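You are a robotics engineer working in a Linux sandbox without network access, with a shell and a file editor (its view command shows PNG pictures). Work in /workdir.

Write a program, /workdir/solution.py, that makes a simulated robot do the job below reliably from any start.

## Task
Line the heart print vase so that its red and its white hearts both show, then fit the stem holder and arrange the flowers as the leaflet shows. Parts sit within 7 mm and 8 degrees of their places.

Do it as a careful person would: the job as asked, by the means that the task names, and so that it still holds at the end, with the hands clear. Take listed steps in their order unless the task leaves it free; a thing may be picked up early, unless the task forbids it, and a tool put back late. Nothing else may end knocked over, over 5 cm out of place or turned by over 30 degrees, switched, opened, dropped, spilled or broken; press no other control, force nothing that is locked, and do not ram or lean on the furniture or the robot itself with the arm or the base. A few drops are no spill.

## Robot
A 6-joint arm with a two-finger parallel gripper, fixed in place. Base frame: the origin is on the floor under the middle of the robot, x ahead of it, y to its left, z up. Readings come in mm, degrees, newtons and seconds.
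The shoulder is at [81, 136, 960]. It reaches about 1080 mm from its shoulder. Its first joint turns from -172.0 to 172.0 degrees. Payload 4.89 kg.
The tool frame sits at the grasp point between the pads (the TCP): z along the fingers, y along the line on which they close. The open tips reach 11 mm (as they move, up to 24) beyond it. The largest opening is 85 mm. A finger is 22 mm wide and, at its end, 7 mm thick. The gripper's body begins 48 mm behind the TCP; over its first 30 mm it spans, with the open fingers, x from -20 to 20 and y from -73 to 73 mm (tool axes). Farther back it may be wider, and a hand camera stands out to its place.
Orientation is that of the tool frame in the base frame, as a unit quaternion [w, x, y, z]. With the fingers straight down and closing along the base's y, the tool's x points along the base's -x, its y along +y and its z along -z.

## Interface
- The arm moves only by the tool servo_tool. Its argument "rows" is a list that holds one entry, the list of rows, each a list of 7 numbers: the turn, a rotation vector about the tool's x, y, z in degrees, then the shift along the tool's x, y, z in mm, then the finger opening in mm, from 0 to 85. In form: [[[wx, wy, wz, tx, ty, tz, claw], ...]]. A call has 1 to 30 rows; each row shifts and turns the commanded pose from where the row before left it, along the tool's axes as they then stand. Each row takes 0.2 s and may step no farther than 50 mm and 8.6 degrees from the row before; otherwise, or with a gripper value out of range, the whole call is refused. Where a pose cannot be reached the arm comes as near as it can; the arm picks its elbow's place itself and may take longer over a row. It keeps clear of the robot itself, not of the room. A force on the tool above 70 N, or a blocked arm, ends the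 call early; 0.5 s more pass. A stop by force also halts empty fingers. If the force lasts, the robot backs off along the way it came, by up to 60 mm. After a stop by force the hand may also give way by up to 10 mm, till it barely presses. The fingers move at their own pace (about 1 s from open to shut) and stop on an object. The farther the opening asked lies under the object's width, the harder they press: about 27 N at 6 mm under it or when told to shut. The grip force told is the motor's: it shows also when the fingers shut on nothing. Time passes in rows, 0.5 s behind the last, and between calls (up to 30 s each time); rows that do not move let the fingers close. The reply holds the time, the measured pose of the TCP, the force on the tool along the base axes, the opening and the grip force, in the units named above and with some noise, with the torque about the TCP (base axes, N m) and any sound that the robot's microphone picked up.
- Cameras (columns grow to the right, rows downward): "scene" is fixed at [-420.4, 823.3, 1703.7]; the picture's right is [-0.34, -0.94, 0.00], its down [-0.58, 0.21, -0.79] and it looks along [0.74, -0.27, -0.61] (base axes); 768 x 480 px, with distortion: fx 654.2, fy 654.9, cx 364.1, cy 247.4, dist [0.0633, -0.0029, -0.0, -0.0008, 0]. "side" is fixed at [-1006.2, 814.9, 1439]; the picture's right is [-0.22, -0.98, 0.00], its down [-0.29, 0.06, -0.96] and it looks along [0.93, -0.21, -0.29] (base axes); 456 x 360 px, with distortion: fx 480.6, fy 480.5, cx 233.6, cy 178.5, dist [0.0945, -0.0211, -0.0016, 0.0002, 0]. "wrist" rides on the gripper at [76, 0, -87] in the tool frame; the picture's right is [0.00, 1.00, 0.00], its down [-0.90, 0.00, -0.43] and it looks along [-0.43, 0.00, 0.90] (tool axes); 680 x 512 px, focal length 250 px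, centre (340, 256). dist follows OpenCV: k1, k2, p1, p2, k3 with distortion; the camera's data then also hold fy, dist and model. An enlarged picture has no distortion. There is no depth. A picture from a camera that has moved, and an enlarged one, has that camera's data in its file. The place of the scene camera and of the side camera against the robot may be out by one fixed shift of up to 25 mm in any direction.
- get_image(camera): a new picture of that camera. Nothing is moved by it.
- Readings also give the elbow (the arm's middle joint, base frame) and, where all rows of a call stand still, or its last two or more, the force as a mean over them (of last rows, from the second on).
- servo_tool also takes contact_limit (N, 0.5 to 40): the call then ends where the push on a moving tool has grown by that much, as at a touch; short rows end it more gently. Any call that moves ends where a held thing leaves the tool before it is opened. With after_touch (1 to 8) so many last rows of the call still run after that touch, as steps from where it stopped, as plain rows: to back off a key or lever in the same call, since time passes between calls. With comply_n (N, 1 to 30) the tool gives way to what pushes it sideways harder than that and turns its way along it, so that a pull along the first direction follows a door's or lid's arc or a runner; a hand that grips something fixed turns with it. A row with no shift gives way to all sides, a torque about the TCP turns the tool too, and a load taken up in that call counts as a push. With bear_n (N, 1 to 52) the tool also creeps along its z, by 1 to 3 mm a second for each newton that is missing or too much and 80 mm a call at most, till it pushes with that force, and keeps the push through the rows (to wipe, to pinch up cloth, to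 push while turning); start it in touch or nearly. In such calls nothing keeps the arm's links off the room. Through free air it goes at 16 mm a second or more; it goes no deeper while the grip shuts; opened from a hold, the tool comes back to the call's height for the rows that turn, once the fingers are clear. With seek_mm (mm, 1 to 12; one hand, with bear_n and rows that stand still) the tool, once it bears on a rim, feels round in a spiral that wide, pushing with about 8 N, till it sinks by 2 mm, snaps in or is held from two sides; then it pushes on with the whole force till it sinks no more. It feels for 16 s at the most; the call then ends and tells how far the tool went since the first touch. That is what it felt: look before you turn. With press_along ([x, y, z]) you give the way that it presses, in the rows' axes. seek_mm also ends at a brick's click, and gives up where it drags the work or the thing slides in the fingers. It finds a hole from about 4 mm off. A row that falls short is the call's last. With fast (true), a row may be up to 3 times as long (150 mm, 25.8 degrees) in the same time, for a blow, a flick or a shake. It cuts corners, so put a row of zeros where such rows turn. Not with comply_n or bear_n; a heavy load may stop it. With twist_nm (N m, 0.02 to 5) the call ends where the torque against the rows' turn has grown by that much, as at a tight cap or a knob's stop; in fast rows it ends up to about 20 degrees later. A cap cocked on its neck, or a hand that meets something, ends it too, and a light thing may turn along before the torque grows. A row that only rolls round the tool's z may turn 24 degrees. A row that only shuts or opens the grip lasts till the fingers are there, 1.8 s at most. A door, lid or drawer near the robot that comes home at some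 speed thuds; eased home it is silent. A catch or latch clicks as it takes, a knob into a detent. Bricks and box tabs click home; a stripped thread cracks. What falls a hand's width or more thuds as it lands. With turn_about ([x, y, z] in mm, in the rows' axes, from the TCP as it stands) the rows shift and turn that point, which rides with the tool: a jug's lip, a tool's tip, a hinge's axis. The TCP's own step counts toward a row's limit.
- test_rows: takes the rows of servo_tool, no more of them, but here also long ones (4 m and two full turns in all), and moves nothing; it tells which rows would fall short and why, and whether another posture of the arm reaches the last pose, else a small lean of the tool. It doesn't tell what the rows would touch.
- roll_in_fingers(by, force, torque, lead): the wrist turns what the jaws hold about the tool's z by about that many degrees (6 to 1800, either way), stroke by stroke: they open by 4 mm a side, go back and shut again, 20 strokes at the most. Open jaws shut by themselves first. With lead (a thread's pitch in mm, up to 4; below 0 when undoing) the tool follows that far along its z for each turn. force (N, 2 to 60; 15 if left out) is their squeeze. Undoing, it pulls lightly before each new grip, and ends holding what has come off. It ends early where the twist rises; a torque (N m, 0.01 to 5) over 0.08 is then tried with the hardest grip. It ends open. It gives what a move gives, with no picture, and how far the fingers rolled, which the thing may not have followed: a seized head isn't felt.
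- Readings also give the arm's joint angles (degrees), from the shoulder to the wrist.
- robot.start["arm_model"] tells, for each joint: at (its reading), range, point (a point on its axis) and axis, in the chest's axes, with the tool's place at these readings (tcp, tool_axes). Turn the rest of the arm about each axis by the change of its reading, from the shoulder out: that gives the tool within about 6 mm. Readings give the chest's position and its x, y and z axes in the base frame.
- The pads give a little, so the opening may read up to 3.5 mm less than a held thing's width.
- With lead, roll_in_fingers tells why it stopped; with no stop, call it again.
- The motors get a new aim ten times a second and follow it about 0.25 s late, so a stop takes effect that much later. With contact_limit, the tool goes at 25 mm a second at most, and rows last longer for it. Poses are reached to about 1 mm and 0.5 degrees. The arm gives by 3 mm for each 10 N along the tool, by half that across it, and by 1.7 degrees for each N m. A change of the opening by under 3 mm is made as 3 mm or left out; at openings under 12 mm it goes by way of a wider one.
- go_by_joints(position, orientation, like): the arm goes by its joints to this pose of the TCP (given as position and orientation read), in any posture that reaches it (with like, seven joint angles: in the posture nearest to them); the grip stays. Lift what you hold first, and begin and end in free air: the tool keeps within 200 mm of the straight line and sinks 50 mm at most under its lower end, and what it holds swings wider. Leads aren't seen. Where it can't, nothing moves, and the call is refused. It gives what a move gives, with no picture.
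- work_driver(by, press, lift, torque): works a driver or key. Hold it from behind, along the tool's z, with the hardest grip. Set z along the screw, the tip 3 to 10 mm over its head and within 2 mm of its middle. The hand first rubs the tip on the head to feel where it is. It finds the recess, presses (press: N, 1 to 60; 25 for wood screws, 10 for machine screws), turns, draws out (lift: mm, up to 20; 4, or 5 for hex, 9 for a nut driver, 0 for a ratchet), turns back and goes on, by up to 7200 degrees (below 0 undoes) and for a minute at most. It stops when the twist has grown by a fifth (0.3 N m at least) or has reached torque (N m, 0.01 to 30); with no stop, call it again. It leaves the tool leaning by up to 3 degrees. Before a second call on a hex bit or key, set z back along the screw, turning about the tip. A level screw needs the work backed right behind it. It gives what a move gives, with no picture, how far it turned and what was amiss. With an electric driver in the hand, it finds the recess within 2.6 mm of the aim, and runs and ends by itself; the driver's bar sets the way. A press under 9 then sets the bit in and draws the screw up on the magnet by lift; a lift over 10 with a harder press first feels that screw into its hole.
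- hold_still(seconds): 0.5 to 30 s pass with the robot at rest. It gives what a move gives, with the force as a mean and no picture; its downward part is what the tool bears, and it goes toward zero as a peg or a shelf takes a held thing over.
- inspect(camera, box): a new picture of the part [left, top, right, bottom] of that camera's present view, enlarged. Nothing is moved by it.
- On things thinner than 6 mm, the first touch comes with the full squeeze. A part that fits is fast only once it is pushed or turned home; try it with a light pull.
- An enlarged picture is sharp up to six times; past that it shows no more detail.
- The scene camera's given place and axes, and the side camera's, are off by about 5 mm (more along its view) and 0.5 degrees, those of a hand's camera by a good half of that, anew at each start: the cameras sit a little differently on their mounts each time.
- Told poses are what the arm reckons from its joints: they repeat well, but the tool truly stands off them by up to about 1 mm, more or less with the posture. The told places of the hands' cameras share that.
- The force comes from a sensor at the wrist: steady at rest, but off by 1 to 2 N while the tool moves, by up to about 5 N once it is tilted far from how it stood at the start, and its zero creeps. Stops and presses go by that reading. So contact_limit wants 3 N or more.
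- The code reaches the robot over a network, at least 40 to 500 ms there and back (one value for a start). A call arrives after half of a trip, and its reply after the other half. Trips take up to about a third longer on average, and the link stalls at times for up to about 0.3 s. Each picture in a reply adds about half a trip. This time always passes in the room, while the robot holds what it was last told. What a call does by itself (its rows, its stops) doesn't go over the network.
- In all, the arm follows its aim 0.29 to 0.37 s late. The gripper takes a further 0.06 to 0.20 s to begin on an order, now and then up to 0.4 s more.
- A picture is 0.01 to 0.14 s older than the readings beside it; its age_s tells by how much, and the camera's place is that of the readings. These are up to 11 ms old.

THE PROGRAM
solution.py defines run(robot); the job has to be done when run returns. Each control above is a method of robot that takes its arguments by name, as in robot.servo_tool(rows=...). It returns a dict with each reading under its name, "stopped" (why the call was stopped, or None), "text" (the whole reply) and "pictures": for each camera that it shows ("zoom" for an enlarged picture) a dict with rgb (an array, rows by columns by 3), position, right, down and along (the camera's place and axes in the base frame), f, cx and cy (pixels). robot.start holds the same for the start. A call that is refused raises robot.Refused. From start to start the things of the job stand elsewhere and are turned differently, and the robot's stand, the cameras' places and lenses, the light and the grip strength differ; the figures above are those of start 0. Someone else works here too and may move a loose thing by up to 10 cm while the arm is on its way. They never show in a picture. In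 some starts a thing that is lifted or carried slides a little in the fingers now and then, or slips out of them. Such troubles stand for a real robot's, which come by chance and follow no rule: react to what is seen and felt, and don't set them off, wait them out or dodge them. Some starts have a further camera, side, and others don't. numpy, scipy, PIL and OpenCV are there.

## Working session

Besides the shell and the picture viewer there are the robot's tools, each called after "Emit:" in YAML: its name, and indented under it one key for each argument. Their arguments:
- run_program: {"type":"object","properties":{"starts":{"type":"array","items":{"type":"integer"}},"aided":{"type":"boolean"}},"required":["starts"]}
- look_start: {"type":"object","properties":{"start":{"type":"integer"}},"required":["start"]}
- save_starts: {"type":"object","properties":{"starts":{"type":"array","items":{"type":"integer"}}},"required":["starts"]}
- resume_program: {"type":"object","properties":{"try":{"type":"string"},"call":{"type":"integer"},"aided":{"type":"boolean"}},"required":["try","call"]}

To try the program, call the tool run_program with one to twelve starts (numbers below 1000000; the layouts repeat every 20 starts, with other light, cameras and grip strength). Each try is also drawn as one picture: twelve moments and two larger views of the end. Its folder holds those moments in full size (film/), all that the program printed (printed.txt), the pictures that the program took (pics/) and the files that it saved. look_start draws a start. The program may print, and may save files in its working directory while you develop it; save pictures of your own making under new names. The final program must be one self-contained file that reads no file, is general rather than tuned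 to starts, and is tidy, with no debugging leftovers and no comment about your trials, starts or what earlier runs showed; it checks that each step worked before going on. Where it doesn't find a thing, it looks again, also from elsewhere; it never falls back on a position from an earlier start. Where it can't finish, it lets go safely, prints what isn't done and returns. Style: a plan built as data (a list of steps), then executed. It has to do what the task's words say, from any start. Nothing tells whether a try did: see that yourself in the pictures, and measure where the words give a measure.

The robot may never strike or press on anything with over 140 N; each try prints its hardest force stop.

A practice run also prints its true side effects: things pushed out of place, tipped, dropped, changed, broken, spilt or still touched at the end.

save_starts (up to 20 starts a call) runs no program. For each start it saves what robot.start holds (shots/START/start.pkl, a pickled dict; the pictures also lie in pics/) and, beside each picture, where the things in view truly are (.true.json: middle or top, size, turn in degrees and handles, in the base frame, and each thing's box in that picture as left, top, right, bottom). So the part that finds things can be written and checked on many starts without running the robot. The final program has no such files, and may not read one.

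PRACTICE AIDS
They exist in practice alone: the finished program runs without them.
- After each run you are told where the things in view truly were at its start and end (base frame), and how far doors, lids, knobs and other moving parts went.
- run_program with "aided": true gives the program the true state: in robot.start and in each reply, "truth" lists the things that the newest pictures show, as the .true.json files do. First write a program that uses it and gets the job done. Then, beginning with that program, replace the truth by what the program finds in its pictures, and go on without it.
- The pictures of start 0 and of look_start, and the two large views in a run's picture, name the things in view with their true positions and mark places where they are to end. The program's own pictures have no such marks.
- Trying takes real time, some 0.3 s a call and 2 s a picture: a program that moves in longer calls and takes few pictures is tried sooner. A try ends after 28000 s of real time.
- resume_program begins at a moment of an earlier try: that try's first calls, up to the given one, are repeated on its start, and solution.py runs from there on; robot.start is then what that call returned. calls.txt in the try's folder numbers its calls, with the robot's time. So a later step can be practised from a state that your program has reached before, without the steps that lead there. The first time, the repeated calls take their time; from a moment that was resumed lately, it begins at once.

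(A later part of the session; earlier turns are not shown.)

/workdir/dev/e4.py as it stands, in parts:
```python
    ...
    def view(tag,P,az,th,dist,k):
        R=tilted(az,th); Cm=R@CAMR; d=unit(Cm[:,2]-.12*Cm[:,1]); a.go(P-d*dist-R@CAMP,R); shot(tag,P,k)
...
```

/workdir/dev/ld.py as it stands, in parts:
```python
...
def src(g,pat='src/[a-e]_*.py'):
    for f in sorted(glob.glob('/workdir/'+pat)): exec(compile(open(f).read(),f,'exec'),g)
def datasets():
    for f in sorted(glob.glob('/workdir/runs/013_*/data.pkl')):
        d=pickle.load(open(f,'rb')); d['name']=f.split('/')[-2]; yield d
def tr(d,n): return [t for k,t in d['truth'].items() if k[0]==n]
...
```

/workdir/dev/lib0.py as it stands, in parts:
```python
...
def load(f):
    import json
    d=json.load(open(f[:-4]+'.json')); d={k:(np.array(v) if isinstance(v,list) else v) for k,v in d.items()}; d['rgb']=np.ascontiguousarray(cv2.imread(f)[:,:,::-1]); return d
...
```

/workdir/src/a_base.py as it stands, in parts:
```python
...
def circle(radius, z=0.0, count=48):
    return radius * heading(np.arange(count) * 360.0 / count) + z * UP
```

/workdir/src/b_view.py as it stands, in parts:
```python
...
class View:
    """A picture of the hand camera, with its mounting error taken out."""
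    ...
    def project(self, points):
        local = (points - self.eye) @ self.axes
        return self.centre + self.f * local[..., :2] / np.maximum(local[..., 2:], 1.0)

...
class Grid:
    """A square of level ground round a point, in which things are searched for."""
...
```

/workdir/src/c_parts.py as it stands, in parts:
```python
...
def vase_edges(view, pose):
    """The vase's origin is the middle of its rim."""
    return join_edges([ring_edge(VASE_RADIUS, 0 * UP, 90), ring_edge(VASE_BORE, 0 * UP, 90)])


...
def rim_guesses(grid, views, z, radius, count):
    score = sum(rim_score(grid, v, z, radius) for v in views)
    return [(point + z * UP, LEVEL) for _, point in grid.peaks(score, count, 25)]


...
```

```bash
cd /workdir && cat dev/lib0.py dev/ld.py dev/t3.py dev/study.py dev/kin.py; cat solution.py | tail -80
```

```text
import numpy as np, cv2, pickle, time
from scipy.spatial.transform import Rotation as Rot
np.set_printoptions(precision=2, suppress=True, linewidth=160)
def q2R(q): return Rot.from_quat([q[1],q[2],q[3],q[0]]).as_matrix()
def unit(v): v=np.asarray(v,float); return v/np.linalg.norm(v)
def frame(z,x):
    z=unit(z); x=np.asarray(x,float); x=unit(x-z*(x@z)); return np.column_stack([x,np.cross(z,x),z])
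def hd(a): a=np.radians(a); return np.array([np.cos(a),np.sin(a),0.])
UP=np.array([0,0,1.])
CAMP=np.array([76,0,-87.]); CAMR=np.column_stack([[0,1,0],[-0.9018,0,-0.4321],[-0.4321,0,0.9018]])
class Arm:
    def __init__(s,robot):
        s.r=robot; s.last=robot.start; s.sync(); s.g=min(85,s.last['finger_gap']-(7 if s.last['finger_force']>5 else 0)); s.scene=robot.get_image(camera='scene')['pictures']['scene']; s.log=[]
    def sync(s):
        s.p=np.array(s.last['position'],float); s.R=q2R(s.last['orientation'])
    def rows(s,p,R,g,step=45,turn=8,p0=None,R0=None):
        p0=s.p if p0 is None else p0; R0=s.R if R0 is None else R0
        rv=Rot.from_matrix(R0.T@R).as_rotvec()
        n=max(1,int(np.ceil(np.linalg.norm(p-p0)/step)),int(np.ceil(np.degrees(np.linalg.norm(rv))/turn)))
        out=[];Rc=R0
        for i in range(n):
            out.append([*np.degrees(rv/n),*(Rc.T@(p-p0)/n),g]); Rc=Rc@Rot.from_rotvec(rv/n).as_matrix()
        return [[float(v) for v in r] for r in out]
    def go(s,p=None,R=None,g=None,step=45,turn=8,wait=0,tag='',**kw):
        p=s.p if p is None else np.array(p,float); R=s.R if R is None else R
        s.sync()
        if g is not None: s.g=g
        rows=s.rows(p,R,s.g,step,turn)+[[0,0,0,0,0,0,s.g]]*wait
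        for i in range(0,len(rows),30):
            s.last=s.r.servo_tool(rows=[rows[i:i+30]],**kw)
            if s.last['stopped']: break
        l=s.last
        err=np.array(l['position'])-p; ae=np.degrees(Rot.from_matrix(q2R(l['orientation'])@R.T).as_rotvec())
        print(tag,'t',l['clock'],'err',err,'ae',ae,'F',l['force'],'T',l['torque'],'gap',l['finger_gap'],l['finger_force'],'stop',(l['stopped'] or '')[:50],l.get('sound',''))
        oor=[(k,l[k]) for k in l if k.startswith('out of')]
        if oor: print('   OOR',oor)
        if l['stopped'] or oor: s.sync()
        else: s.p,s.R=p,R
        return l
    def campose(s,cam,target,right):
        z=unit(np.array(target,float)-cam); x=unit(right-z*(right@z)); C=np.column_stack([x,np.cross(z,x),z])
        R=C@CAMR.T
        return np.array(cam,float)-R@CAMP,R
    def wcam(s):
        C=s.R@CAMR
        return dict(position=s.p+s.R@CAMP,right=C[:,0],down=C[:,1],along=C[:,2],f=249.6,cx=340,cy=256)
    def zoom(s,P,k=6,cam='wrist'):
        pic=s.wcam() if cam=='wrist' else s.scene
        u=proj(pic,P); h,w=(512,680) if cam=='wrist' else (480,768)
        b=[u[0]-w/2/k,u[1]-h/2/k,u[0]+w/2/k,u[1]+h/2/k]
        b=[int(round(v)) for v in (max(0,b[0]),max(0,b[1]),min(w,b[2]),min(h,b[3]))]
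        return s.r.inspect(camera=cam,box=b)['pictures']['zoom']
    def pic(s,cam='wrist'):
        return s.r.get_image(camera=cam)['pictures'][cam]
def proj(pic,P):
    d=np.asarray(P,float)-pic['position']; z=d@pic['along']
    return np.stack([pic['cx']+pic['f']*(d@pic['right'])/z,pic['cy']+pic.get('fy',pic['f'])*(d@pic['down'])/z],-1)
def truth(rep,name): return [t for t in rep['truth'] if t['name']==name]
def load(f):
    import json
    d=json.load(open(f[:-4]+'.json')); d={k:(np.array(v) if isinstance(v,list) else v) for k,v in d.items()}; d['rgb']=np.ascontiguousarray(cv2.imread(f)[:,:,::-1]); return d
def warp(pic,O,ex,ey,xs,ys):
    X,Y=np.meshgrid(xs,ys); u=proj(pic,O+X[...,None]*ex+Y[...,None]*ey).astype(np.float32)
    return cv2.remap(np.ascontiguousarray(pic['rgb'][:,:,::-1]),u[...,0]-.5,u[...,1]-.5,cv2.INTER_CUBIC)
import glob,pickle,sys,time
import numpy as np
np.set_printoptions(precision=2, suppress=True, linewidth=170)
def src(g,pat='src/[a-e]_*.py'):
    for f in sorted(glob.glob('/workdir/'+pat)): exec(compile(open(f).read(),f,'exec'),g)
def datasets():
    for f in sorted(glob.glob('/workdir/runs/013_*/data.pkl')):
        d=pickle.load(open(f,'rb')); d['name']=f.split('/')[-2]; yield d
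def tr(d,n): return [t for k,t in d['truth'].items() if k[0]==n]
NOM=(np.zeros(3),np.eye(3))
from ld import *; src(globals())
for d in datasets():
    t0=time.time()
    S=[View(d[f's{i}']['pic'],NOM,None) for i in range(3)]
    g=Grid(np.array([550,620,0]),450,2.)
    H=np.array(tr(d,'stem holder')[0]['centre']); 
    hg=holder_guesses(g,S,804,3)
    print(d['name'],'holder',[(p-H)[:2] for p,R in hg][:2],wrap(bearing(hg[0][1][:,0])-tr(d,'stem holder')[0]['yaw'],45).round(1))
    V=[View(d[f'h{i}']['pic'],NOM,None) for i in range(4)]
    m,h,e=calibrate(V,hg[0]); print('  mount',m[0],turn_of(m[1]),'holder',h[0]-[H[0],H[1],804],wrap(bearing(h[1][:,0])-tr(d,'stem holder')[0]['yaw'],45).round(1),'res',e.round(2))
    print('  ',[(lambda r:(r[0][0]-h[0],round(r[1],2)))(fit([v],holder_edges,h,(3,3,3,.01,.01,3))) for v in V])
    for v in S: v.remount(m)
    Vs=np.array(tr(d,'heart print vase')[0]['centre']); L=np.array(tr(d,'pink card liner')[0]['centre'])
    print('  vase',[(p-Vs)[:2] for p,R in rim_guesses(g,S,905,41,4)],'liner',[(p-L)[:2] for p,R in rim_guesses(g,S,895,37,4)],round(time.time()-t0,1))
    d['mount']=m; pickle.dump(m,open(f"/workdir/runs/{d['name']}/mount.pkl",'wb'))
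import sys; sys.path.insert(0,'dev')
from lib0 import *
def rot(ax,d): return Rot.from_rotvec(unit(ax)*np.radians(d)).as_matrix()
def reach(p,R):
    w=p-R[:,2]*242-[60,0,960]; r=np.hypot(*w[:2]); j1=np.arctan2(w[1],w[0])-np.arcsin(127/r)
    n=np.array([-np.sin(j1),np.cos(j1),0]); d5=unit(np.cross(R[:,2],n))
    w1=w-n*127-d5*100
    j6=np.degrees(np.arctan2(R[:,1]@d5,-R[:,0]@d5))
    return np.linalg.norm(w1),j6,np.degrees(np.arccos(R[:,2]@n))
def hand(g):
    t=np.interp(g,[0,20,40,60,75,85],[24,24,23,20,15.5,11]); h=g/2
    B=[((-11,h,t-38),(11,h+8,t)),((-14,h,t-52),(14,h+22,t-37)),((-20,0,-65),(20,(h+22+66)/2+4,t-46)),((-20,0,-92),(20,68,-52)),((-38,0,-260),(38,42,-98)),((-55,0,-123),(-30,14,-81)),((64,0,-118),(100,14,-82)),((36,0,-128),(70,7,-100))]
    return np.array([b[0] for b in B],float),np.array([b[1] for b in B],float)
def clear(p,R,g,S):
    lo,hi=hand(g); q=(S[:,:3]-p)@R; q[:,1]=abs(q[:,1])
    d=np.maximum(lo[None]-q[:,None],q[:,None]-hi[None]); d=np.linalg.norm(np.maximum(d,0),axis=2)+np.minimum(d.max(2),0)
    return (d.min(1)-S[:,3]).min()
def flower(tip,ax,L,r):
    return [[*(tip+ax*(L-r+3)),r]]+[[*(tip+ax*s),2.5] for s in np.arange(35,L-25,10)]
def heart(tip,d):
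    return [[*(tip+UP*z+d*y),9] for y,z in((16,190),(-16,190),(8,192),(-8,192),(12,178),(-12,178),(0,170),(0,182))]+[[*(tip+UP*s),2.5] for s in np.arange(50,165,10)]
if __name__=='__main__':
  for V,hd0 in ((np.array([560,692,911.]),52),(np.array([560,692,911.]),33)):
    for phi in (-45,-30,-15,0,15,30):
        base=-45+phi
        S=heart(V+UP*(20-hd0),hd(base)); res=[]
        for kind,ang in (('w',45),('w',225),('p',135),('p',315),('r',90),('r',0),('r',180),('r',270)):
            L,r=(169,19) if kind=='r' else (135,15.5)
            ax=UP*np.cos(np.radians(18))+hd(base+ang)*np.sin(np.radians(18)); tip=V+hd(base+ang)*26-ax*33
            best=(-99,)
            Sa=np.array(S)
            for al in (20,30,40,50):
                for psi in range(-45,140,10):
                    x=hd(psi); x=unit(x-ax*(x@ax)); z=x*np.sin(np.radians(al))-ax*np.cos(np.radians(al)); R=frame(z,-x)
                    p=tip+ax*(L-12)-z*12
                    rc=max(reach(p+ax*s,R)[0] for s in (0,50))
                    if rc>803: continue
                    c=min(clear(p+ax*s,R,2*r+10,Sa) for s in (0,20,40))
                    if c>best[0]: best=(round(c),al,psi,round(rc))
            res.append(f'{kind}{ang}:{best}'); S+=flower(tip,ax,L,r)
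        print(hd0,phi,' '.join(res).replace(', ',','))
import numpy as np
from scipy.spatial.transform import Rotation as Rot
class Kin:
    def __init__(s,start):
        m=start['arm_model']; s.idx=[i for i,a in enumerate(m['axis']) if np.linalg.norm(a)>.5]
        s.at=np.array(m['at'])[s.idx]; s.range=np.array(m['range'])[s.idx]
        s.pt=np.array(m['point'])[s.idx]; s.ax=np.array(m['axis'])[s.idx]; s.ax/=np.linalg.norm(s.ax,axis=1)[:,None]
        s.tcp=np.array(m['tcp']); s.R0=Rot.from_matrix(np.array(m['tool_axes']).T).as_matrix(); s.chest=np.array(start['chest position'])
    def fk(s,q):
        R=np.eye(3); t=np.zeros(3); pts=[];axs=[]
        for p,a,d in zip(s.pt,s.ax,np.radians(q-s.at)):
            pts.append(R@p+t+s.chest); axs.append(R@a)
            Q=Rot.from_rotvec(a*d).as_matrix(); t=t+R@(p-Q@p); R=R@Q
        return R@s.tcp+t+s.chest,R@s.R0,np.array(pts),np.array(axs)
    def ik(s,p,R,q):
        q=np.array(q,float)
        for it in range(100):
            pc,Rc,pts,axs=s.fk(q)
            e=np.r_[(p-pc)/300,Rot.from_matrix(R@Rc.T).as_rotvec()]
            if np.linalg.norm(e)<1e-4: return q,True
            J=np.vstack([np.cross(axs,pc-pts).T/300,axs.T])
            d=J.T@np.linalg.solve(J@J.T+1e-3*np.eye(6),e); d*=min(1,.2/np.abs(d).max())
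            q+=np.degrees(d)
        return q,False
        rv=Rot.from_matrix(R0.T@R).as_rotvec()
        n=max(1,int(np.ceil(np.linalg.norm(p-p0)/step)),int(np.ceil(np.degrees(np.linalg.norm(rv))/turn)))
        out=[];Rc=R0
        for i in range(n):
            out.append([*np.degrees(rv/n),*(Rc.T@(p-p0)/n),g]); Rc=Rc@Rot.from_rotvec(rv/n).as_matrix()
        return [[float(v) for v in r] for r in out]
    def go(s,p=None,R=None,g=None,step=45,turn=8,wait=0,tag='',**kw):
        p=s.p if p is None else np.array(p,float); R=s.R if R is None else R
        s.sync()
        if g is not None: s.g=g
        rows=s.rows(p,R,s.g,step,turn)+[[0,0,0,0,0,0,s.g]]*wait
        for i in range(0,len(rows),30):
            s.last=s.r.servo_tool(rows=[rows[i:i+30]],**kw)
            if s.last['stopped']: break
        l=s.last
        err=np.array(l['position'])-p; ae=np.degrees(Rot.from_matrix(q2R(l['orientation'])@R.T).as_rotvec())
        print(tag,'t',l['clock'],'err',err,'ae',ae,'F',l['force'],'T',l['torque'],'gap',l['finger_gap'],l['finger_force'],'stop',(l['stopped'] or '')[:50],l.get('sound',''))
        oor=[(k,l[k]) for k in l if k.startswith('out of')]
        if oor: print('   OOR',oor)
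        if l['stopped'] or oor: s.sync()
        else: s.p,s.R=p,R
        return l
    def campose(s,cam,target,right):
        z=unit(np.array(target,float)-cam); x=unit(right-z*(right@z)); C=np.column_stack([x,np.cross(z,x),z])
        R=C@CAMR.T
        return np.array(cam,float)-R@CAMP,R
    def wcam(s):
        C=s.R@CAMR
        return dict(position=s.p+s.R@CAMP,right=C[:,0],down=C[:,1],along=C[:,2],f=249.6,cx=340,cy=256)
    def zoom(s,P,k=6,cam='wrist'):
        pic=s.wcam() if cam=='wrist' else s.scene
        u=proj(pic,P); h,w=(512,680) if cam=='wrist' else (480,768)
        b=[u[0]-w/2/k,u[1]-h/2/k,u[0]+w/2/k,u[1]+h/2/k]
        b=[int(round(v)) for v in (max(0,b[0]),max(0,b[1]),min(w,b[2]),min(h,b[3]))]
        return s.r.inspect(camera=cam,box=b)['pictures']['zoom']
    def pic(s,cam='wrist'):
        return s.r.get_image(camera=cam)['pictures'][cam]
def proj(pic,P):
    d=np.asarray(P,float)-pic['position']; z=d@pic['along']
    return np.stack([pic['cx']+pic['f']*(d@pic['right'])/z,pic['cy']+pic.get('fy',pic['f'])*(d@pic['down'])/z],-1)
def truth(rep,name): return [t for t in rep['truth'] if t['name']==name]
def load(f):
    import json
    d=json.load(open(f[:-4]+'.json')); d={k:(np.array(v) if isinstance(v,list) else v) for k,v in d.items()}; d['rgb']=np.ascontiguousarray(cv2.imread(f)[:,:,::-1]); return d
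def warp(pic,O,ex,ey,xs,ys):
    X,Y=np.meshgrid(xs,ys); u=proj(pic,O+X[...,None]*ex+Y[...,None]*ey).astype(np.float32)
    return cv2.remap(np.ascontiguousarray(pic['rgb'][:,:,::-1]),u[...,0]-.5,u[...,1]-.5,cv2.INTER_CUBIC)
def tilted(az,th):
    z=hd(az)*np.sin(np.radians(th))-UP*np.cos(np.radians(th)); return frame(z,-hd(az))
def run(robot):
    import builtins,json
    pr=builtins.print; globals()['print']=lambda *a,**k:None
    a=Arm(robot); T=robot.start; S=a.scene
    C=lambda n: np.array(truth(T,n)[0]['centre'])
    aim=S['position']+S['along']*(760-S['position'][2])/S['along'][2]; A=np.degrees(np.arctan2(aim[1],aim[0]))
    tr={}
    def note(tag,pic):
        tr[tag]=dict(pic=pic,p=a.last['position'],q=a.last['orientation'])
    def shot(tag,P,k):
        w=a.wcam(); u=proj(w,P); b=[u[0]-340/k,u[1]-256/k,u[0]+340/k,u[1]+256/k]
        l=robot.inspect(camera='wrist',box=[int(round(v)) for v in (max(0,b[0]),max(0,b[1]),min(680,b[2]),min(512,b[3]))])
        note(tag,l['pictures']['zoom'])
        for t in l['truth']:
            if 'centre' in t: tr.setdefault('truth',{})[(t['name'],round(t['centre'][0]/30),round(t['centre'][1]/30))]=t
    for i,d in enumerate((-5,12,29)):
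        a.go(hd(A+d)*660+UP*1160,tilted(A+d,15))
        l=robot.inspect(camera='wrist',box=[113,40,567,382]); note(f's{i}',l['pictures']['zoom'])
    def view(tag,P,az,th,dist,k):
        R=tilted(az,th); Cm=R@CAMR; d=unit(Cm[:,2]-.12*Cm[:,1]); a.go(P-d*dist-R@CAMP,R); shot(tag,P,k)
    H=C('stem holder'); H[2]=804; az=np.degrees(np.arctan2(H[1],H[0]))
    view('h0',H,az-50,15,290,4); view('h1',H,az,5,260,4); view('h2',H,az+45,20,300,4); view('h3',H,az-15,38,270,4)
    L=C('pink card liner'); L[2]=865
    view('l0',L,az-10,25,260,2.2)
    V=C('heart print vase'); V[2]=870
    view('v0',V,70,12,270,2.2);view('v1',V,20,20,270,2.2)
    K=C('heart pick')-hd(45)*62; K[2]=870
    view('k0',K,25,30,330,1.8);view('k1',K,70,30,330,1.8)
    tr['start']={k:v for k,v in T.items() if k!='pictures'}
    pickle.dump(tr,open('data.pkl','wb')); globals()['print']=pr
    print([(t['centre'],t['size'],t['yaw'],t['tilt']) for k,t in tr['truth'].items() if k[0] in('leaflet',)])
```

View /workdir/start0/pics/000_scene.png

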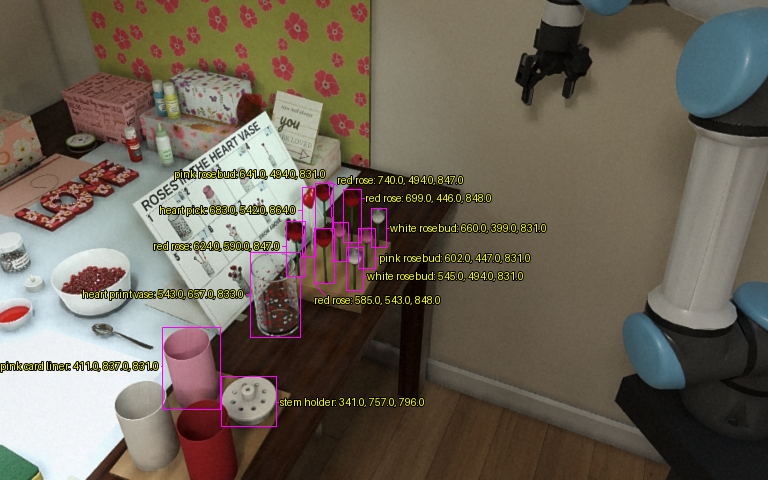

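```bash
cd /workdir && cat dev/mont.py; ls v; cat dev/e2.py dev/e3.py; python3 - <<'E'
import sys; sys.path.insert(0,'dev')
from ld import *
d=next(datasets())
print(d.keys())
for k,t in d['truth'].items(): print(k,{a:b for a,b in t.items() if a not in('name','box')})
print(d['start']['arm_model'])
E
```

```text
import sys,cv2,numpy as np,glob
# usage: mont.py out cols scale files...
out,cols,sc=sys.argv[1],int(sys.argv[2]),float(sys.argv[3])
ims=[]
for f in sys.argv[4:]:
    im=cv2.imread(f); w,h=int(680*sc),int(512*sc)
    k=min(w/im.shape[1],h/im.shape[0]); im=cv2.resize(im,None,fx=k,fy=k,interpolation=cv2.INTER_AREA)
    c=np.zeros((h,w,3),np.uint8); c[:im.shape[0],:im.shape[1]]=im[:h,:w]
    cv2.putText(c,f.split('/')[-1][:-4],(3,14),0,0.5,(0,255,255),1); ims.append(c)
while len(ims)%cols: ims.append(np.zeros_like(ims[0]))
cv2.imwrite(out,np.vstack([np.hstack(ims[i:i+cols]) for i in range(0,len(ims),cols)]))
a.png
b.png
m0.png
m1.png
m2.png
m3.png
m4.png
def tilted(az,th):
    z=hd(az)*np.sin(np.radians(th))-UP*np.cos(np.radians(th)); return frame(z,-hd(az))
def show(a,*names,near=None):
    l=a.r.get_image(camera='scene')
    for t in l['truth']:
        if t['name'] in names and (near is None or np.linalg.norm(np.array(t['centre'][:2])-near[:2])<70): print('   ',t['name'],t['centre'],'yaw',t['yaw'],'tilt',t['tilt'],t['foot_top_z'])
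def run(robot):
    a=Arm(robot); T=robot.start
    V=np.array([554,676,905.])
    R2=tilted(45,25); G=V+UP*(56-12)-R2[:,2]*23
    a.go(G+UP*30,R2); p0=np.array(a.last['position']); R0=q2R(a.last['orientation']); c=np.zeros(3)
    for d in [(0,0,0)]*2+[(.3,0,0)]*4+[(-.3,0,0)]*4+[(0,1,0)]*2+[(0,-1,0)]*2+[(0,0,-2)]*3+[(0,0,2)]*3:
        l=robot.servo_tool(rows=[[[0,0,0,*d,a.g]]]); c+=d
        print(c,R0.T@(np.array(l['position'])-p0)-c,np.degrees(Rot.from_matrix(R0.T@q2R(l['orientation'])).as_rotvec()))
    l=robot.hold_still(seconds=1); print(c,R0.T@(np.array(l['position'])-p0)-c); a.last=l
    a.go(G+UP*5,R2); a.go(); a.go(); show(a,'stem holder')
    a.go(G-UP*33,contact_limit=5,tag='in1'); show(a,'stem holder')
    a.go(g=40,wait=3); a.go(a.p+UP*60); show(a,'stem holder','pink card liner','heart print vase'); a.zoom(V,3)
    K=np.array([705,533,965.]); yaw=-52
    R=tilted(yaw+90,25); z=R[:,2]; G=K-UP*15-z*10
    a.go(a.p+UP*60); a.go(G+UP*80,R,70); a.go(G,step=20); a.go(); a.go(g=44,wait=4,tag='grip')
    a.go(G+UP*50,step=10); a.go(G+UP*190-hd(45)*30)
    R2=tilted(45,25); G=V+UP*(26+201-15)-R2[:,2]*10
    a.go(G+UP*5,R2); a.go(); show(a,'heart pick'); a.zoom(V+UP*28,6); a.zoom(V+UP*28,6,'scene')
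    a.go(G-UP*60,contact_limit=3,tag='in'); show(a,'heart pick'); a.go(g=70,wait=3); a.go(a.p+UP*50-hd(45)*20); show(a,'heart pick','stem holder')
    for name,K,ln,hole in (('white rosebud',np.array([560,515,898.]),135,180),('red rose',np.array([609,555,932.]),169,225)):
        R=tilted(45,25); z=R[:,2]; G=K-UP*12-z*12
        a.go(np.r_[G[:2],1150]-hd(45)*40,R,55); a.go(G+UP*50); a.go(G,step=20); a.go(); a.zoom(K-UP*50,2); a.go(g=10,wait=4,tag='grip'); a.zoom(K-UP*50,2)
        a.go(G+UP*50,step=10); show(a,name,near=K); a.zoom(a.p-UP*70,2); a.go(G+UP*200-hd(45)*40)
        ax=UP*np.cos(np.radians(18))+hd(hole)*np.sin(np.radians(18))
        Q=Rot.from_rotvec(np.cross(UP,hd(hole))*np.radians(18)).as_matrix()
        M=V+UP*6+hd(hole)*26
        R2=Q@R; G2=M+Q@(G-K+UP*ln)
        a.go(G2+ax*5,R2); a.go(); a.zoom(M,6); a.zoom(M,6,'scene'); show(a,name,near=V)
        a.go(G2-ax*40,contact_limit=3,tag='in'); show(a,name,near=V); a.go(g=50,wait=3); a.go(a.p+ax*50); show(a,name,near=V)
    a.zoom(V+UP*60,3,'scene')
def tilted(az,th):
    z=hd(az)*np.sin(np.radians(th))-UP*np.cos(np.radians(th)); return frame(z,-hd(az))
def show(a,*names,near=None):
    l=a.r.get_image(camera='scene')
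    for t in l['truth']:
        if t['name'] in names and (near is None or np.linalg.norm(np.array(t['centre'][:2])-near[:2])<70): print('   ',t['name'],t['centre'],'yaw',t['yaw'],'tilt',t['tilt'],t['foot_top_z'])
def run(robot):
    a=Arm(robot); a.g=44
    a.go(a.p-a.R[:,1]*4.6)
    a.go(a.p-UP*65,contact_limit=3,tag='in'); show(a,'heart pick'); a.go(g=70,wait=3); a.go(a.p+UP*50-hd(45)*20); show(a,'heart pick','stem holder')
    K=np.array([609,555,932.])
    R=tilted(45,40); z=R[:,2]; G=K-UP*12-z*12
    a.go(np.r_[G[:2],1150]-hd(45)*40,R,55); a.go(G+UP*50); a.go(G,step=20)
    for g in (40,36,33,30,27,24,50): a.go(g=g,wait=3,tag=str(g))
    a.zoom(K,4)
    K=np.array([560,515,898.]);G=K-UP*12-z*12
    a.go(a.p+UP*50); a.go(G+UP*70); a.go(G,step=20)
    for g in (33,30,27,24,21,18,45): a.go(g=g,wait=3,tag=str(g))
    a.go(a.p+UP*150)
    S=a.scene
    P=np.array([640,330,1020.]); v=unit(P-S['position'])
    z=unit(np.array([.75,.45,-.5])); z=unit(z-v*(z@v)); x=np.cross(z,v); x*=np.sign(-x[2])
    a.go(P,frame(z,x)); a.zoom(P-z*80,1.3,'scene'); print(P,z,x)
    a.go(P,frame(z,-v+x*.01)); a.zoom(P-z*80,1.3,'scene')
dict_keys(['s0', 's1', 's2', 'h0', 'truth', 'h1', 'h2', 'h3', 'l0', 'v0', 'v1', 'k0', 'k1', 'start', 'name'])
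('heart print vase', 18, 22) {'centre': [543.0, 657.0, 833.0], 'size': [85.0, 85.0, 146.0], 'yaw': 38.0, 'tilt': 0, 'foot_top_z': [760.0, 905.0]}
('pink card liner', 14, 28) {'centre': [411.0, 837.0, 831.0], 'size': [75.0, 75.0, 127.0], 'yaw': -41.0, 'tilt': 0, 'foot_top_z': [768.0, 895.0]}
('stem holder', 11, 25) {'centre': [341.0, 757.0, 796.0], 'size': [92.0, 92.0, 56.0], 'yaw': -41.0, 'tilt': 0, 'foot_top_z': [768.0, 824.0]}
('heart pick', 23, 18) {'centre': [683.0, 542.0, 864.0], 'size': [50.0, 18.0, 201.0], 'yaw': -40.0, 'tilt': 1, 'foot_top_z': [763.0, 965.0]}
('red rose', 21, 20) {'centre': [624.0, 590.0, 847.0], 'size': [38.0, 37.0, 169.0], 'yaw': -40.0, 'tilt': 0, 'foot_top_z': [763.0, 932.0]}
('white rosebud', 18, 16) {'centre': [545.0, 494.0, 831.0], 'size': [31.0, 30.0, 135.0], 'yaw': -40.0, 'tilt': 1, 'foot_top_z': [763.0, 898.0]}
('red rose', 25, 16) {'centre': [740.0, 494.0, 847.0], 'size': [38.0, 37.0, 169.0], 'yaw': -40.0, 'tilt': 0, 'foot_top_z': [763.0, 932.0]}
('pink rosebud', 20, 15) {'centre': [602.0, 447.0, 831.0], 'size': [31.0, 30.0, 135.0], 'yaw': -40.0, 'tilt': 0, 'foot_top_z': [763.0, 898.0]}
('red rose', 20, 18) {'centre': [585.0, 543.0, 848.0], 'size': [38.0, 37.0, 169.0], 'yaw': -40.0, 'tilt': 1, 'foot_top_z': [763.0, 932.0]}
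('white rosebud', 22, 13) {'centre': [660.0, 399.0, 831.0], 'size': [31.0, 30.0, 135.0], 'yaw': -40.0, 'tilt': 0, 'foot_top_z': [763.0, 898.0]}
('red rose', 23, 15) {'centre': [699.0, 446.0, 848.0], 'size': [38.0, 37.0, 169.0], 'yaw': -40.0, 'tilt': 1, 'foot_top_z': [763.0, 932.0]}
('pink rosebud', 21, 16) {'centre': [641.0, 494.0, 831.0], 'size': [31.0, 30.0, 135.0], 'yaw': -40.0, 'tilt': 1, 'foot_top_z': [763.0, 898.0]}
('red card liner', 8, 28) {'centre': [247.0, 837.0, 831.0], 'size': [75.0, 75.0, 127.0], 'yaw': -41.0, 'tilt': 0, 'foot_top_z': [768.0, 895.0]}
('white card liner', 11, 31) {'centre': [318.0, 918.0, 831.0], 'size': [75.0, 75.0, 127.0], 'yaw': -41.0, 'tilt': 0, 'foot_top_z': [768.0, 895.0]}
('liner board', 11, 28) {'centre': [329.0, 837.0, 764.0], 'size': [240.0, 200.0, 8.0], 'yaw': -41.0, 'tilt': 0, 'foot_top_z': [760.0, 768.0]}
('white paper strip', 2, 35) {'centre': [71.0, 1061.0, 760.0], 'corners': [[28.0, 1205.0, 760.0], [-67.0, 1123.0, 760.0], [114.0, 916.0, 760.0], [208.0, 998.0, 760.0]], 'top_z': 760.0, 'own_corners': [[-67.0, 1123.0, 760.0], [114.0, 916.0, 760.0], [208.0, 998.0, 760.0], [28.0, 1205.0, 760.0]], 'lies_open': 1.0}
('teaspoon', 20, 32) {'centre': [605.0, 951.0, 767.0], 'size': [140.0, 29.0, 14.0], 'yaw': 47.0, 'tilt': 0, 'foot_top_z': [760.0, 774.0], 'handles': [[591.0, 937.0, 767.0]]}
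('stem block', 21, 16) {'centre': [642.0, 494.0, 780.0], 'size': [200.0, 170.0, 40.0], 'yaw': -40.0, 'tilt': 0, 'foot_top_z': [760.0, 800.0]}
('leaflet', 25, 23) {'centre': [761.0, 683.0, 893.0], 'size': [420.0, 193.0, 265.0], 'yaw': -48.0, 'tilt': 0, 'foot_top_z': [760.0, 1025.0]}
{'at': [3.32, -0.5, 0.0, 97.52, 97.0, 90.0, 3.32], 'range': [[-170.0, 170.0], [-95.0, 112.0], [0.0, 0.0], [2.0, 164.0], [-66.0, 273.0], [-170.0, 170.0], [-175.0, 175.0]], 'point': [[60.0, 0.0, 0.0], [52.0, 137.8, 0.0], [52.0, 137.8, 0.0], [55.9, 6.8, 425.0], [444.3, 29.3, 377.1], [436.9, 156.1, 377.1], [536.7, 161.9, 277.1]], 'axis': [[0.0, 0.0, 1.0], [-0.0579, 0.9983, 0.0], [0.0, 0.0, 0.0], [-0.0579, 0.9983, 0.0], [0.0579, -0.9983, 0.0], [-0.9983, -0.0579, 0.0002], [-0.0002, 0.0001, -1.0]], 'slides': [False, False, False, False, False, False, False], 'tcp': [536.7, 161.9, 135.1], 'tool_axes': [[-1.0, 0.0, 0.0002], [0.0, 1.0, 0.0001], [-0.0002, 0.0001, -1.0]]}
```

```bash
cd /workdir && ls runs/002_start8/pics runs/003_start8/pics runs/004_start8/pics runs/005_start8/pics runs/007_start8/pics runs/009_start8/pics runs/010_start8/pics runs/013_start20/pics | grep -v json | tr '\n' ' '; python3 dev/mont.py v/a.png 3 0.75 $(ls runs/013_start20/pics/*zoom.png)
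```

```text
runs/002_start8/pics: 000_scene.png 000_side.png 000_wrist.png 001_zoom.png 002_zoom.png 003_zoom.png 004_zoom.png 005_zoom.png 006_zoom.png 007_zoom.png  runs/003_start8/pics: 000_scene.png 000_side.png 000_wrist.png 004_wrist.png 005_zoom.png 007_wrist.png 008_zoom.png 011_wrist.png 012_zoom.png  runs/004_start8/pics: 000_scene.png 000_side.png 000_wrist.png 003_zoom.png 004_wrist.png 007_zoom.png 009_zoom.png 012_zoom.png 015_zoom.png 017_zoom.png 020_zoom.png 022_zoom.png 025_zoom.png 027_zoom.png 030_zoom.png 032_zoom.png 035_zoom.png 036_zoom.png  runs/005_start8/pics: 000_scene.png 000_side.png 000_wrist.png 002_zoom.png 004_zoom.png 007_zoom.png 009_zoom.png 012_zoom.png 014_zoom.png 016_zoom.png 019_zoom.png 022_zoom.png 024_zoom.png 027_zoom.png 029_zoom.png 030_zoom.png 031_zoom.png 033_zoom.png 035_wrist.png 036_zoom.png 039_wrist.png 040_zoom.png  runs/007_start8/pics: 000_scene.png 000_side.png 000_wrist.png 003_wrist.png 007_zoom.png 011_scene.png 012_zoom.png 014_zoom.png 015_zoom.png 016_scene.png 020_zoom.png 023_scene.png 029_zoom.png 033_scene.png 035_zoom.png 036_zoom.png 037_scene.png 039_zoom.png 043_scene.png 044_zoom.png 050_zoom.png 053_scene.png 056_scene.png 057_zoom.png 058_zoom.png 060_scene.png 063_scene.png  runs/009_start8/pics: 036_scene.png 037_scene.png 068_scene.png 070_scene.png 073_scene.png 074_zoom.png 087_scene.png 088_zoom.png 089_zoom.png 091_scene.png 094_scene.png 100_zoom.png 102_zoom.png 105_scene.png 106_zoom.png 110_zoom.png 112_zoom.png 113_scene.png 115_scene.png 118_scene.png 123_zoom.png 126_zoom.png 128_scene.png 129_zoom.png 133_zoom.png 134_zoom.png 135_scene.png 137_scene.png 140_scene.png 141_zoom.png  runs/010_start8/pics: 090_scene.png 093_scene.png 096_scene.png 109_zoom.png 125_zoom.png 128_zoom.png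  runs/013_start20/pics: 000_scene.png 000_side.png 000_wrist.png 001_scene.png 003_zoom.png 005_zoom.png 008_zoom.png 011_zoom.png 013_zoom.png 016_zoom.png 018_zoom.png 021_zoom.png 023_zoom.png 026_zoom.png 028_zoom.png 031_zoom.png 
```

View /workdir/v/a.png

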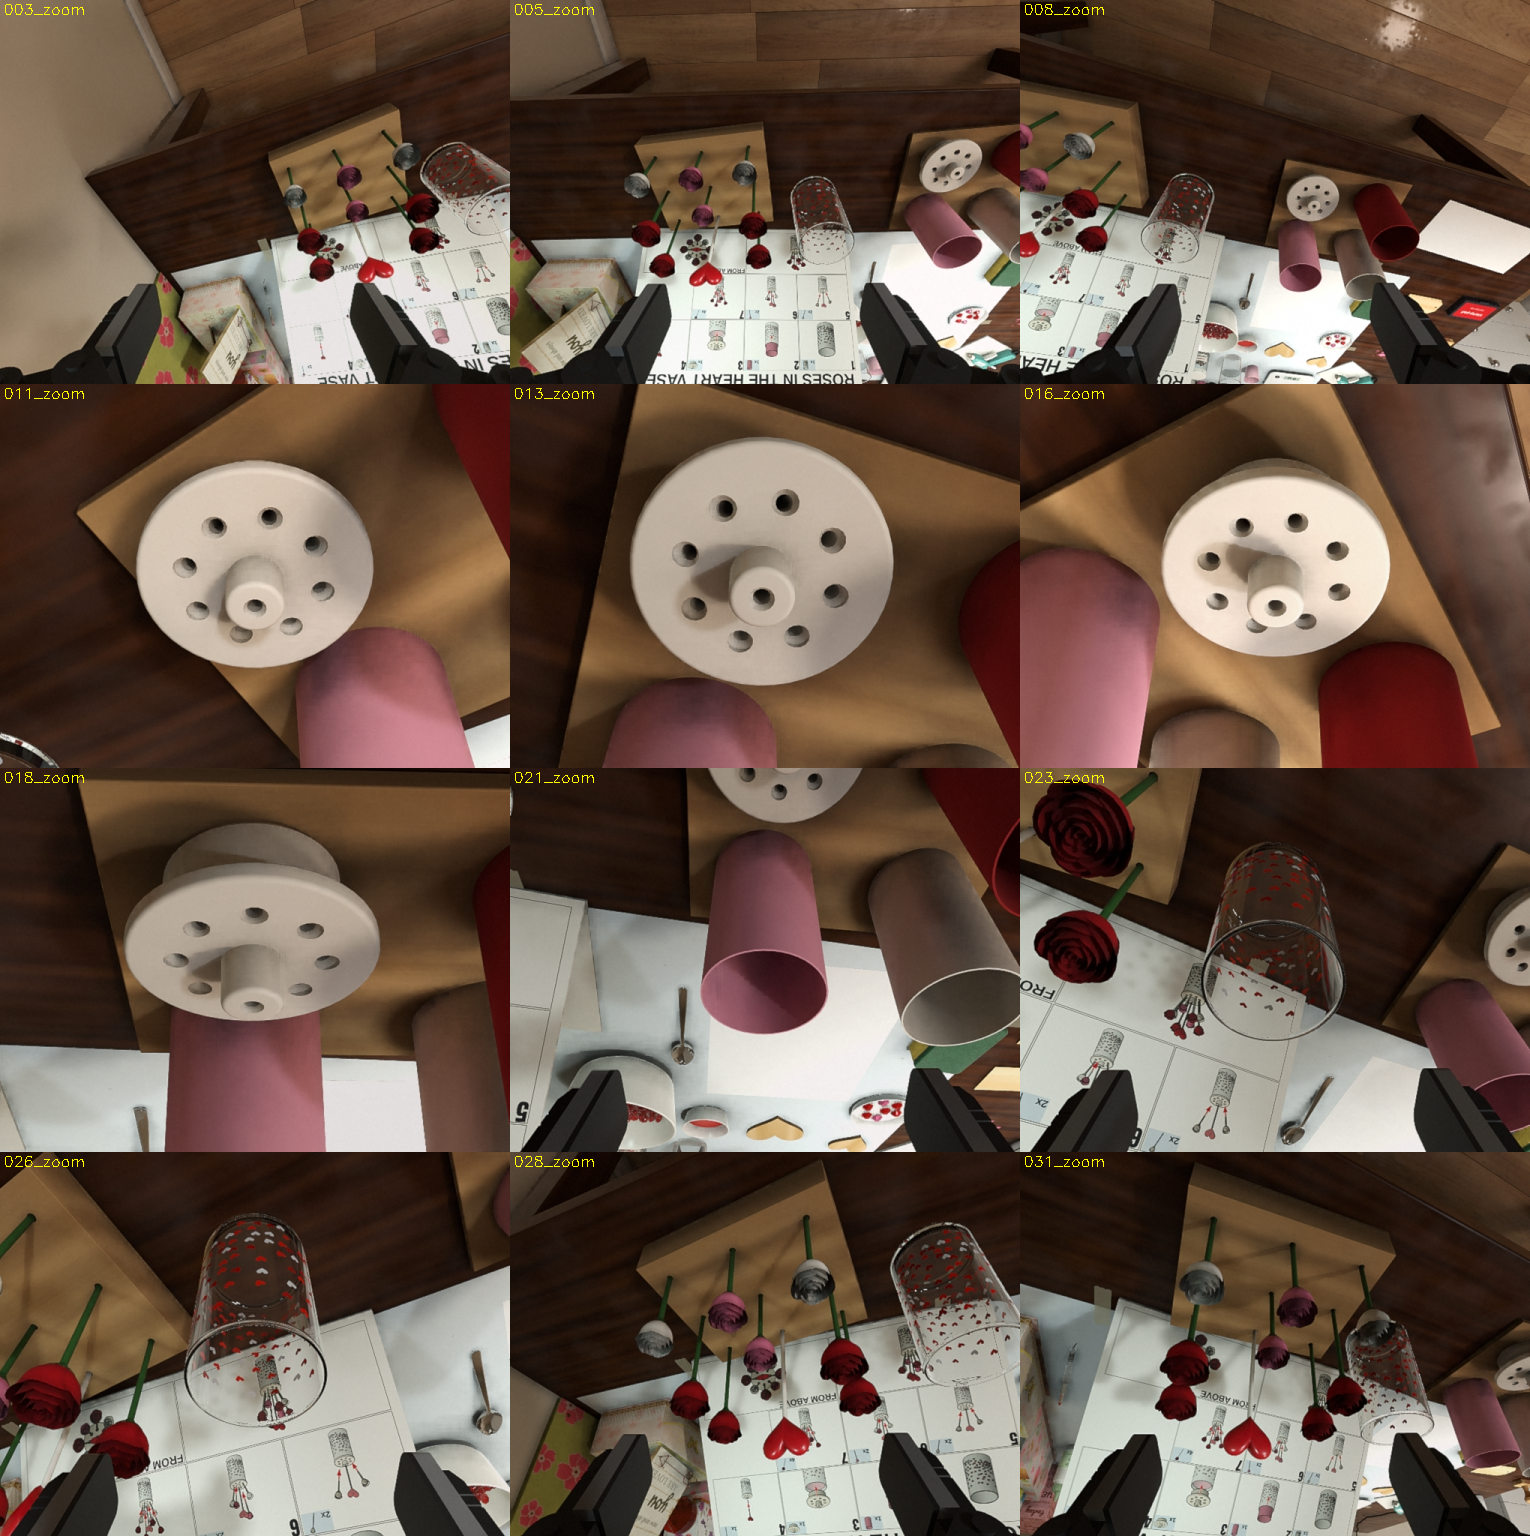

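```bash
cd /workdir && python3 dev/mont.py v/a.png 3 0.7 runs/009_start8/pics/{088,089,102,106,110,126,129,133,141}_zoom.png; python3 dev/mont.py v/b.png 3 0.7 runs/007_start8/pics/{012,014,015,020,035,039}_zoom.png
```

```text
(no output)
```

View /workdir/v/a.png

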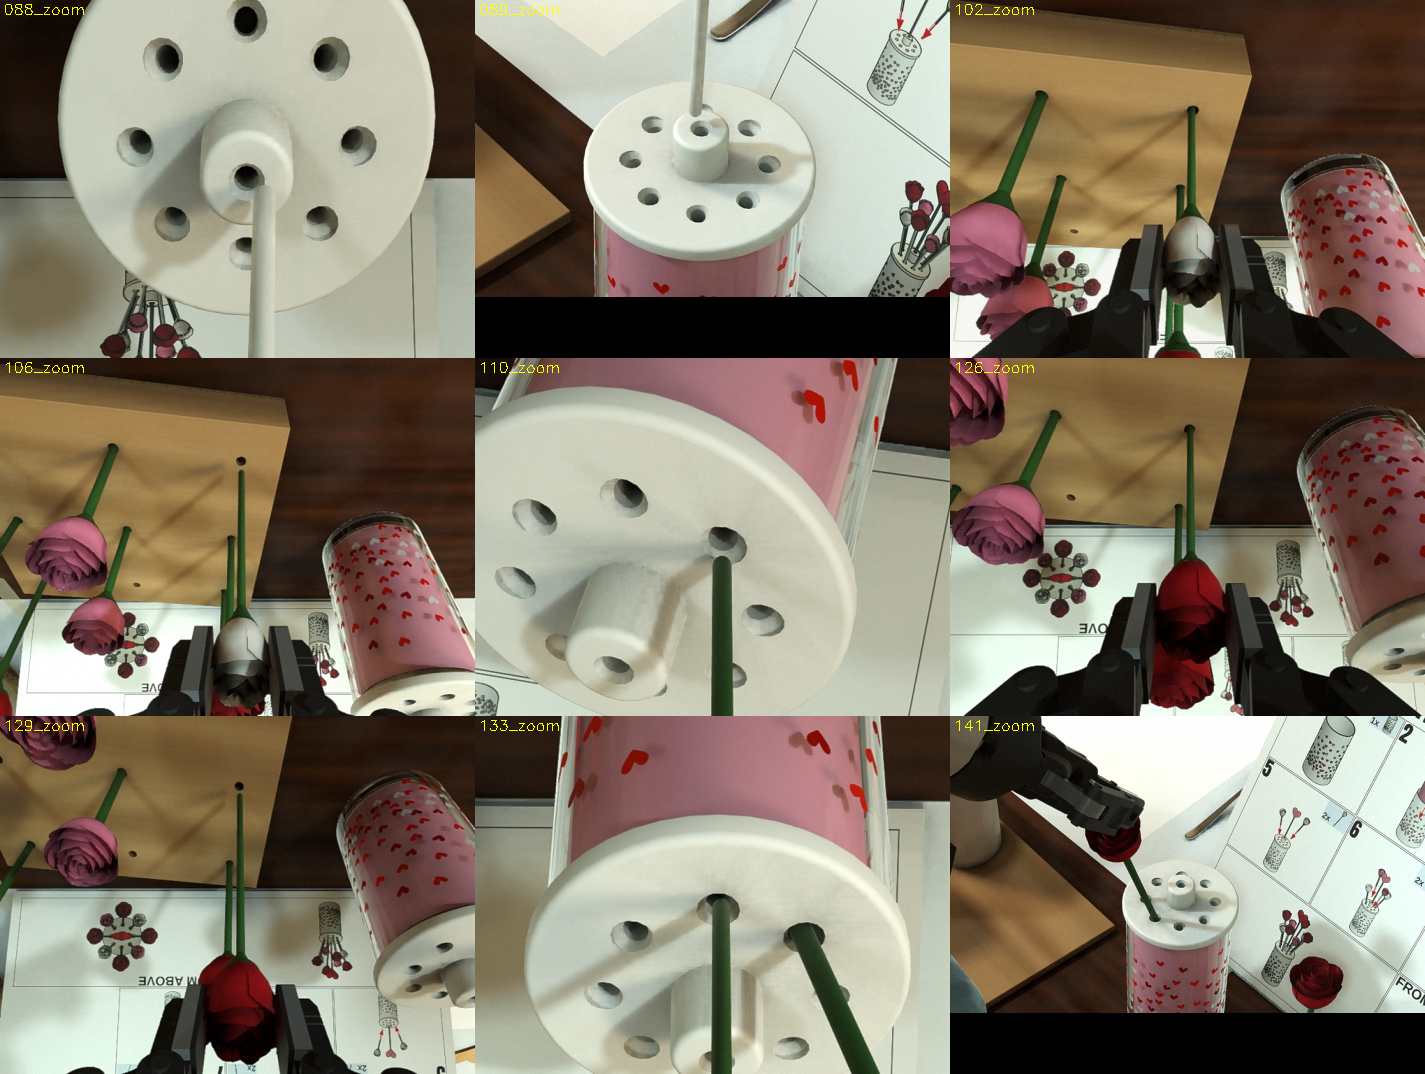

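View /workdir/v/b.png

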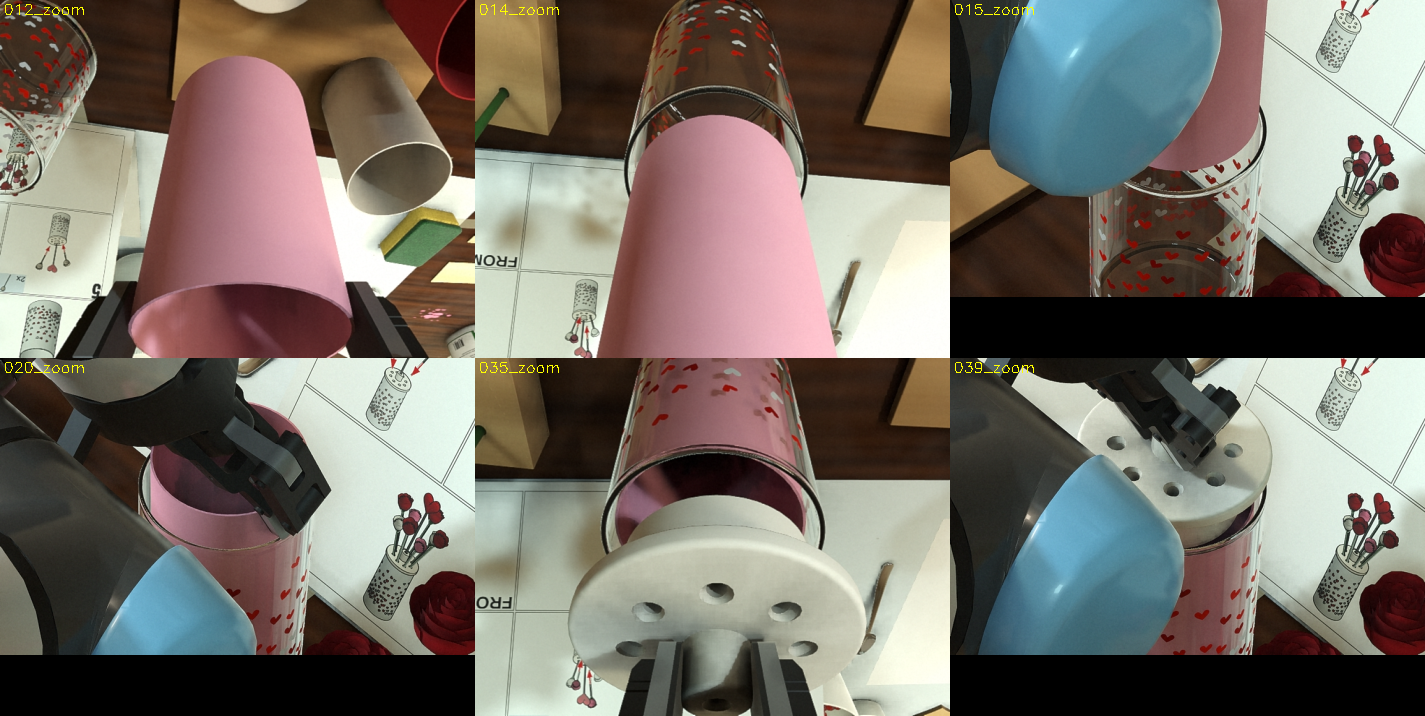

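```bash
cd /workdir && cat >> dev/ld.py <<'E'
import cv2
def draw(view,pose,edges,col=(0,255,0),im=None):
    im=np.ascontiguousarray(view.rgb[:,:,::-1].astype(np.uint8)) if im is None else im
    P=pose[0]+edges[0]@pose[1].T
    for u in view.project(P): cv2.circle(im,(int(round(u[0]*16)),int(round(u[1]*16))),12,col,-1,cv2.LINE_AA,4)
    return im
def sheet(ims,cols,out='/workdir/v/a.png',sc=1):
    h=max(i.shape[0] for i in ims); w=max(i.shape[1] for i in ims)
    ims=[np.pad(i if i.ndim==3 else np.dstack([i]*3),((0,h-i.shape[0]),(0,w-i.shape[1]),(0,0))) for i in ims]
    while len(ims)%cols: ims.append(np.zeros_like(ims[0]))
    m=np.vstack([np.hstack(ims[i:i+cols]) for i in range(0,len(ims),cols)])
    cv2.imwrite(out,cv2.resize(m,None,fx=sc,fy=sc,interpolation=cv2.INTER_AREA) if sc!=1 else m)
E
cat > dev/t4.py <<'E'
from ld import *; src(globals())
ims=[]
for d in datasets():
    m=pickle.load(open(f"/workdir/runs/{d['name']}/mount.pkl",'rb'))
    Vs=np.array(tr(d,'heart print vase')[0]['centre']); Vs[2]=905; L=np.array(tr(d,'pink card liner')[0]['centre']); L[2]=895
    V=[View(d[k]['pic'],m,None) for k in('v0','v1')]
    out=[]
    for vs in (V[:1],V[1:],V):
        g=rim_guesses(Grid(Vs,110,1.),vs,905,41,1)[0]
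        p,q=fit(vs,vase_edges,g,(3,3,.3,.01,.01,.01),(2,1.2,.8))
        out.append(f'{(g[0]-Vs)[:2]} {p[0]-Vs} {q:.2f}')
    print(d['name'],' | '.join(out))
    u=V[0].project(Vs).astype(int); ims.append(draw(V[0],p,vase_edges(0,0))[max(0,u[1]-110):u[1]+110,u[0]-120:u[0]+120])
    v=View(d['l0']['pic'],m,None); g=rim_guesses(Grid(L,70,1.),[v],895,37,1)[0]
    p,q=fit([v],liner_edges,g,(3,3,1,.3,.3,.01))
    print('    liner',(g[0]-L)[:2],p[0]-L,round(q,2))
sheet(ims,4,sc=1.6)
E
cd dev && python3 t4.py
```

```text
013_start20 [0. 0.] [-0.33  0.07 -0.25] 0.58 | [1. 0.] [ 1.12  0.16 -0.57] 0.60 | [0. 0.] [ 0.11 -0.07 -0.44] 0.55
    liner [ 0. -1.] [ 1.    1.19 -2.92] 0.88
013_start22 [0. 0.] [-0.68 -0.28  0.26] 0.64 | [0. 1.] [ 0.55  0.87 -0.07] 0.63 | [0. 1.] [-0.54  0.95  0.04] 0.66
    liner [ 0. -1.] [ 0.66  0.62 -2.43] 0.85
013_start23 [0. 1.] [-0.19  1.44  0.12] 0.69 | [1. 1.] [1.05 0.69 0.43] 0.71 | [1. 1.] [1.1  0.69 0.42] 0.61
    liner [0. 0.] [-0.24  1.2  -1.03] 0.87
013_start26 [ 0. -1.] [-0.02 -1.56  1.1 ] 0.58 | [0. 0.] [-0.95 -0.92  1.53] 0.62 | [0. 0.] [ 0.01 -0.81  0.44] 0.51
    liner [-1. -2.] [ 0.81  0.97 -3.73] 0.87
013_start29 [0. 1.] [-0.1   1.56  0.06] 0.71 | [1. 1.] [0.75 0.99 0.63] 0.66 | [0. 1.] [-0.2   1.3   0.22] 0.62
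    liner [0. 0.] [ 0.25  0.76 -1.56] 0.86
013_start30 [1. 1.] [ 1.26  1.12 -0.61] 0.60 | [2. 1.] [ 2.14  0.28 -0.09] 0.61 | [1. 1.] [ 1.14  0.99 -0.38] 0.55
    liner [1. 0.] [ 1.44  1.52 -2.32] 0.83
013_start33 [ 0. -1.] [ 0.1  -1.29  0.64] 0.48 | [ 0. -1.] [ 1.11 -0.54 -0.29] 0.58 | [ 0. -1.] [ 0.15 -1.16  0.7 ] 0.47
    liner [ 0. -2.] [ 0.72  0.76 -2.84] 0.8
013_start37 [-1.  1.] [-1.03  0.47  0.22] 0.69 | [0. 2.] [-0.08  1.26 -0.08] 0.66 | [-1.  1.] [-1.19  0.71 -0.09] 0.63
    liner [ 0. -1.] [ 0.36  0.97 -2.29] 0.87
```

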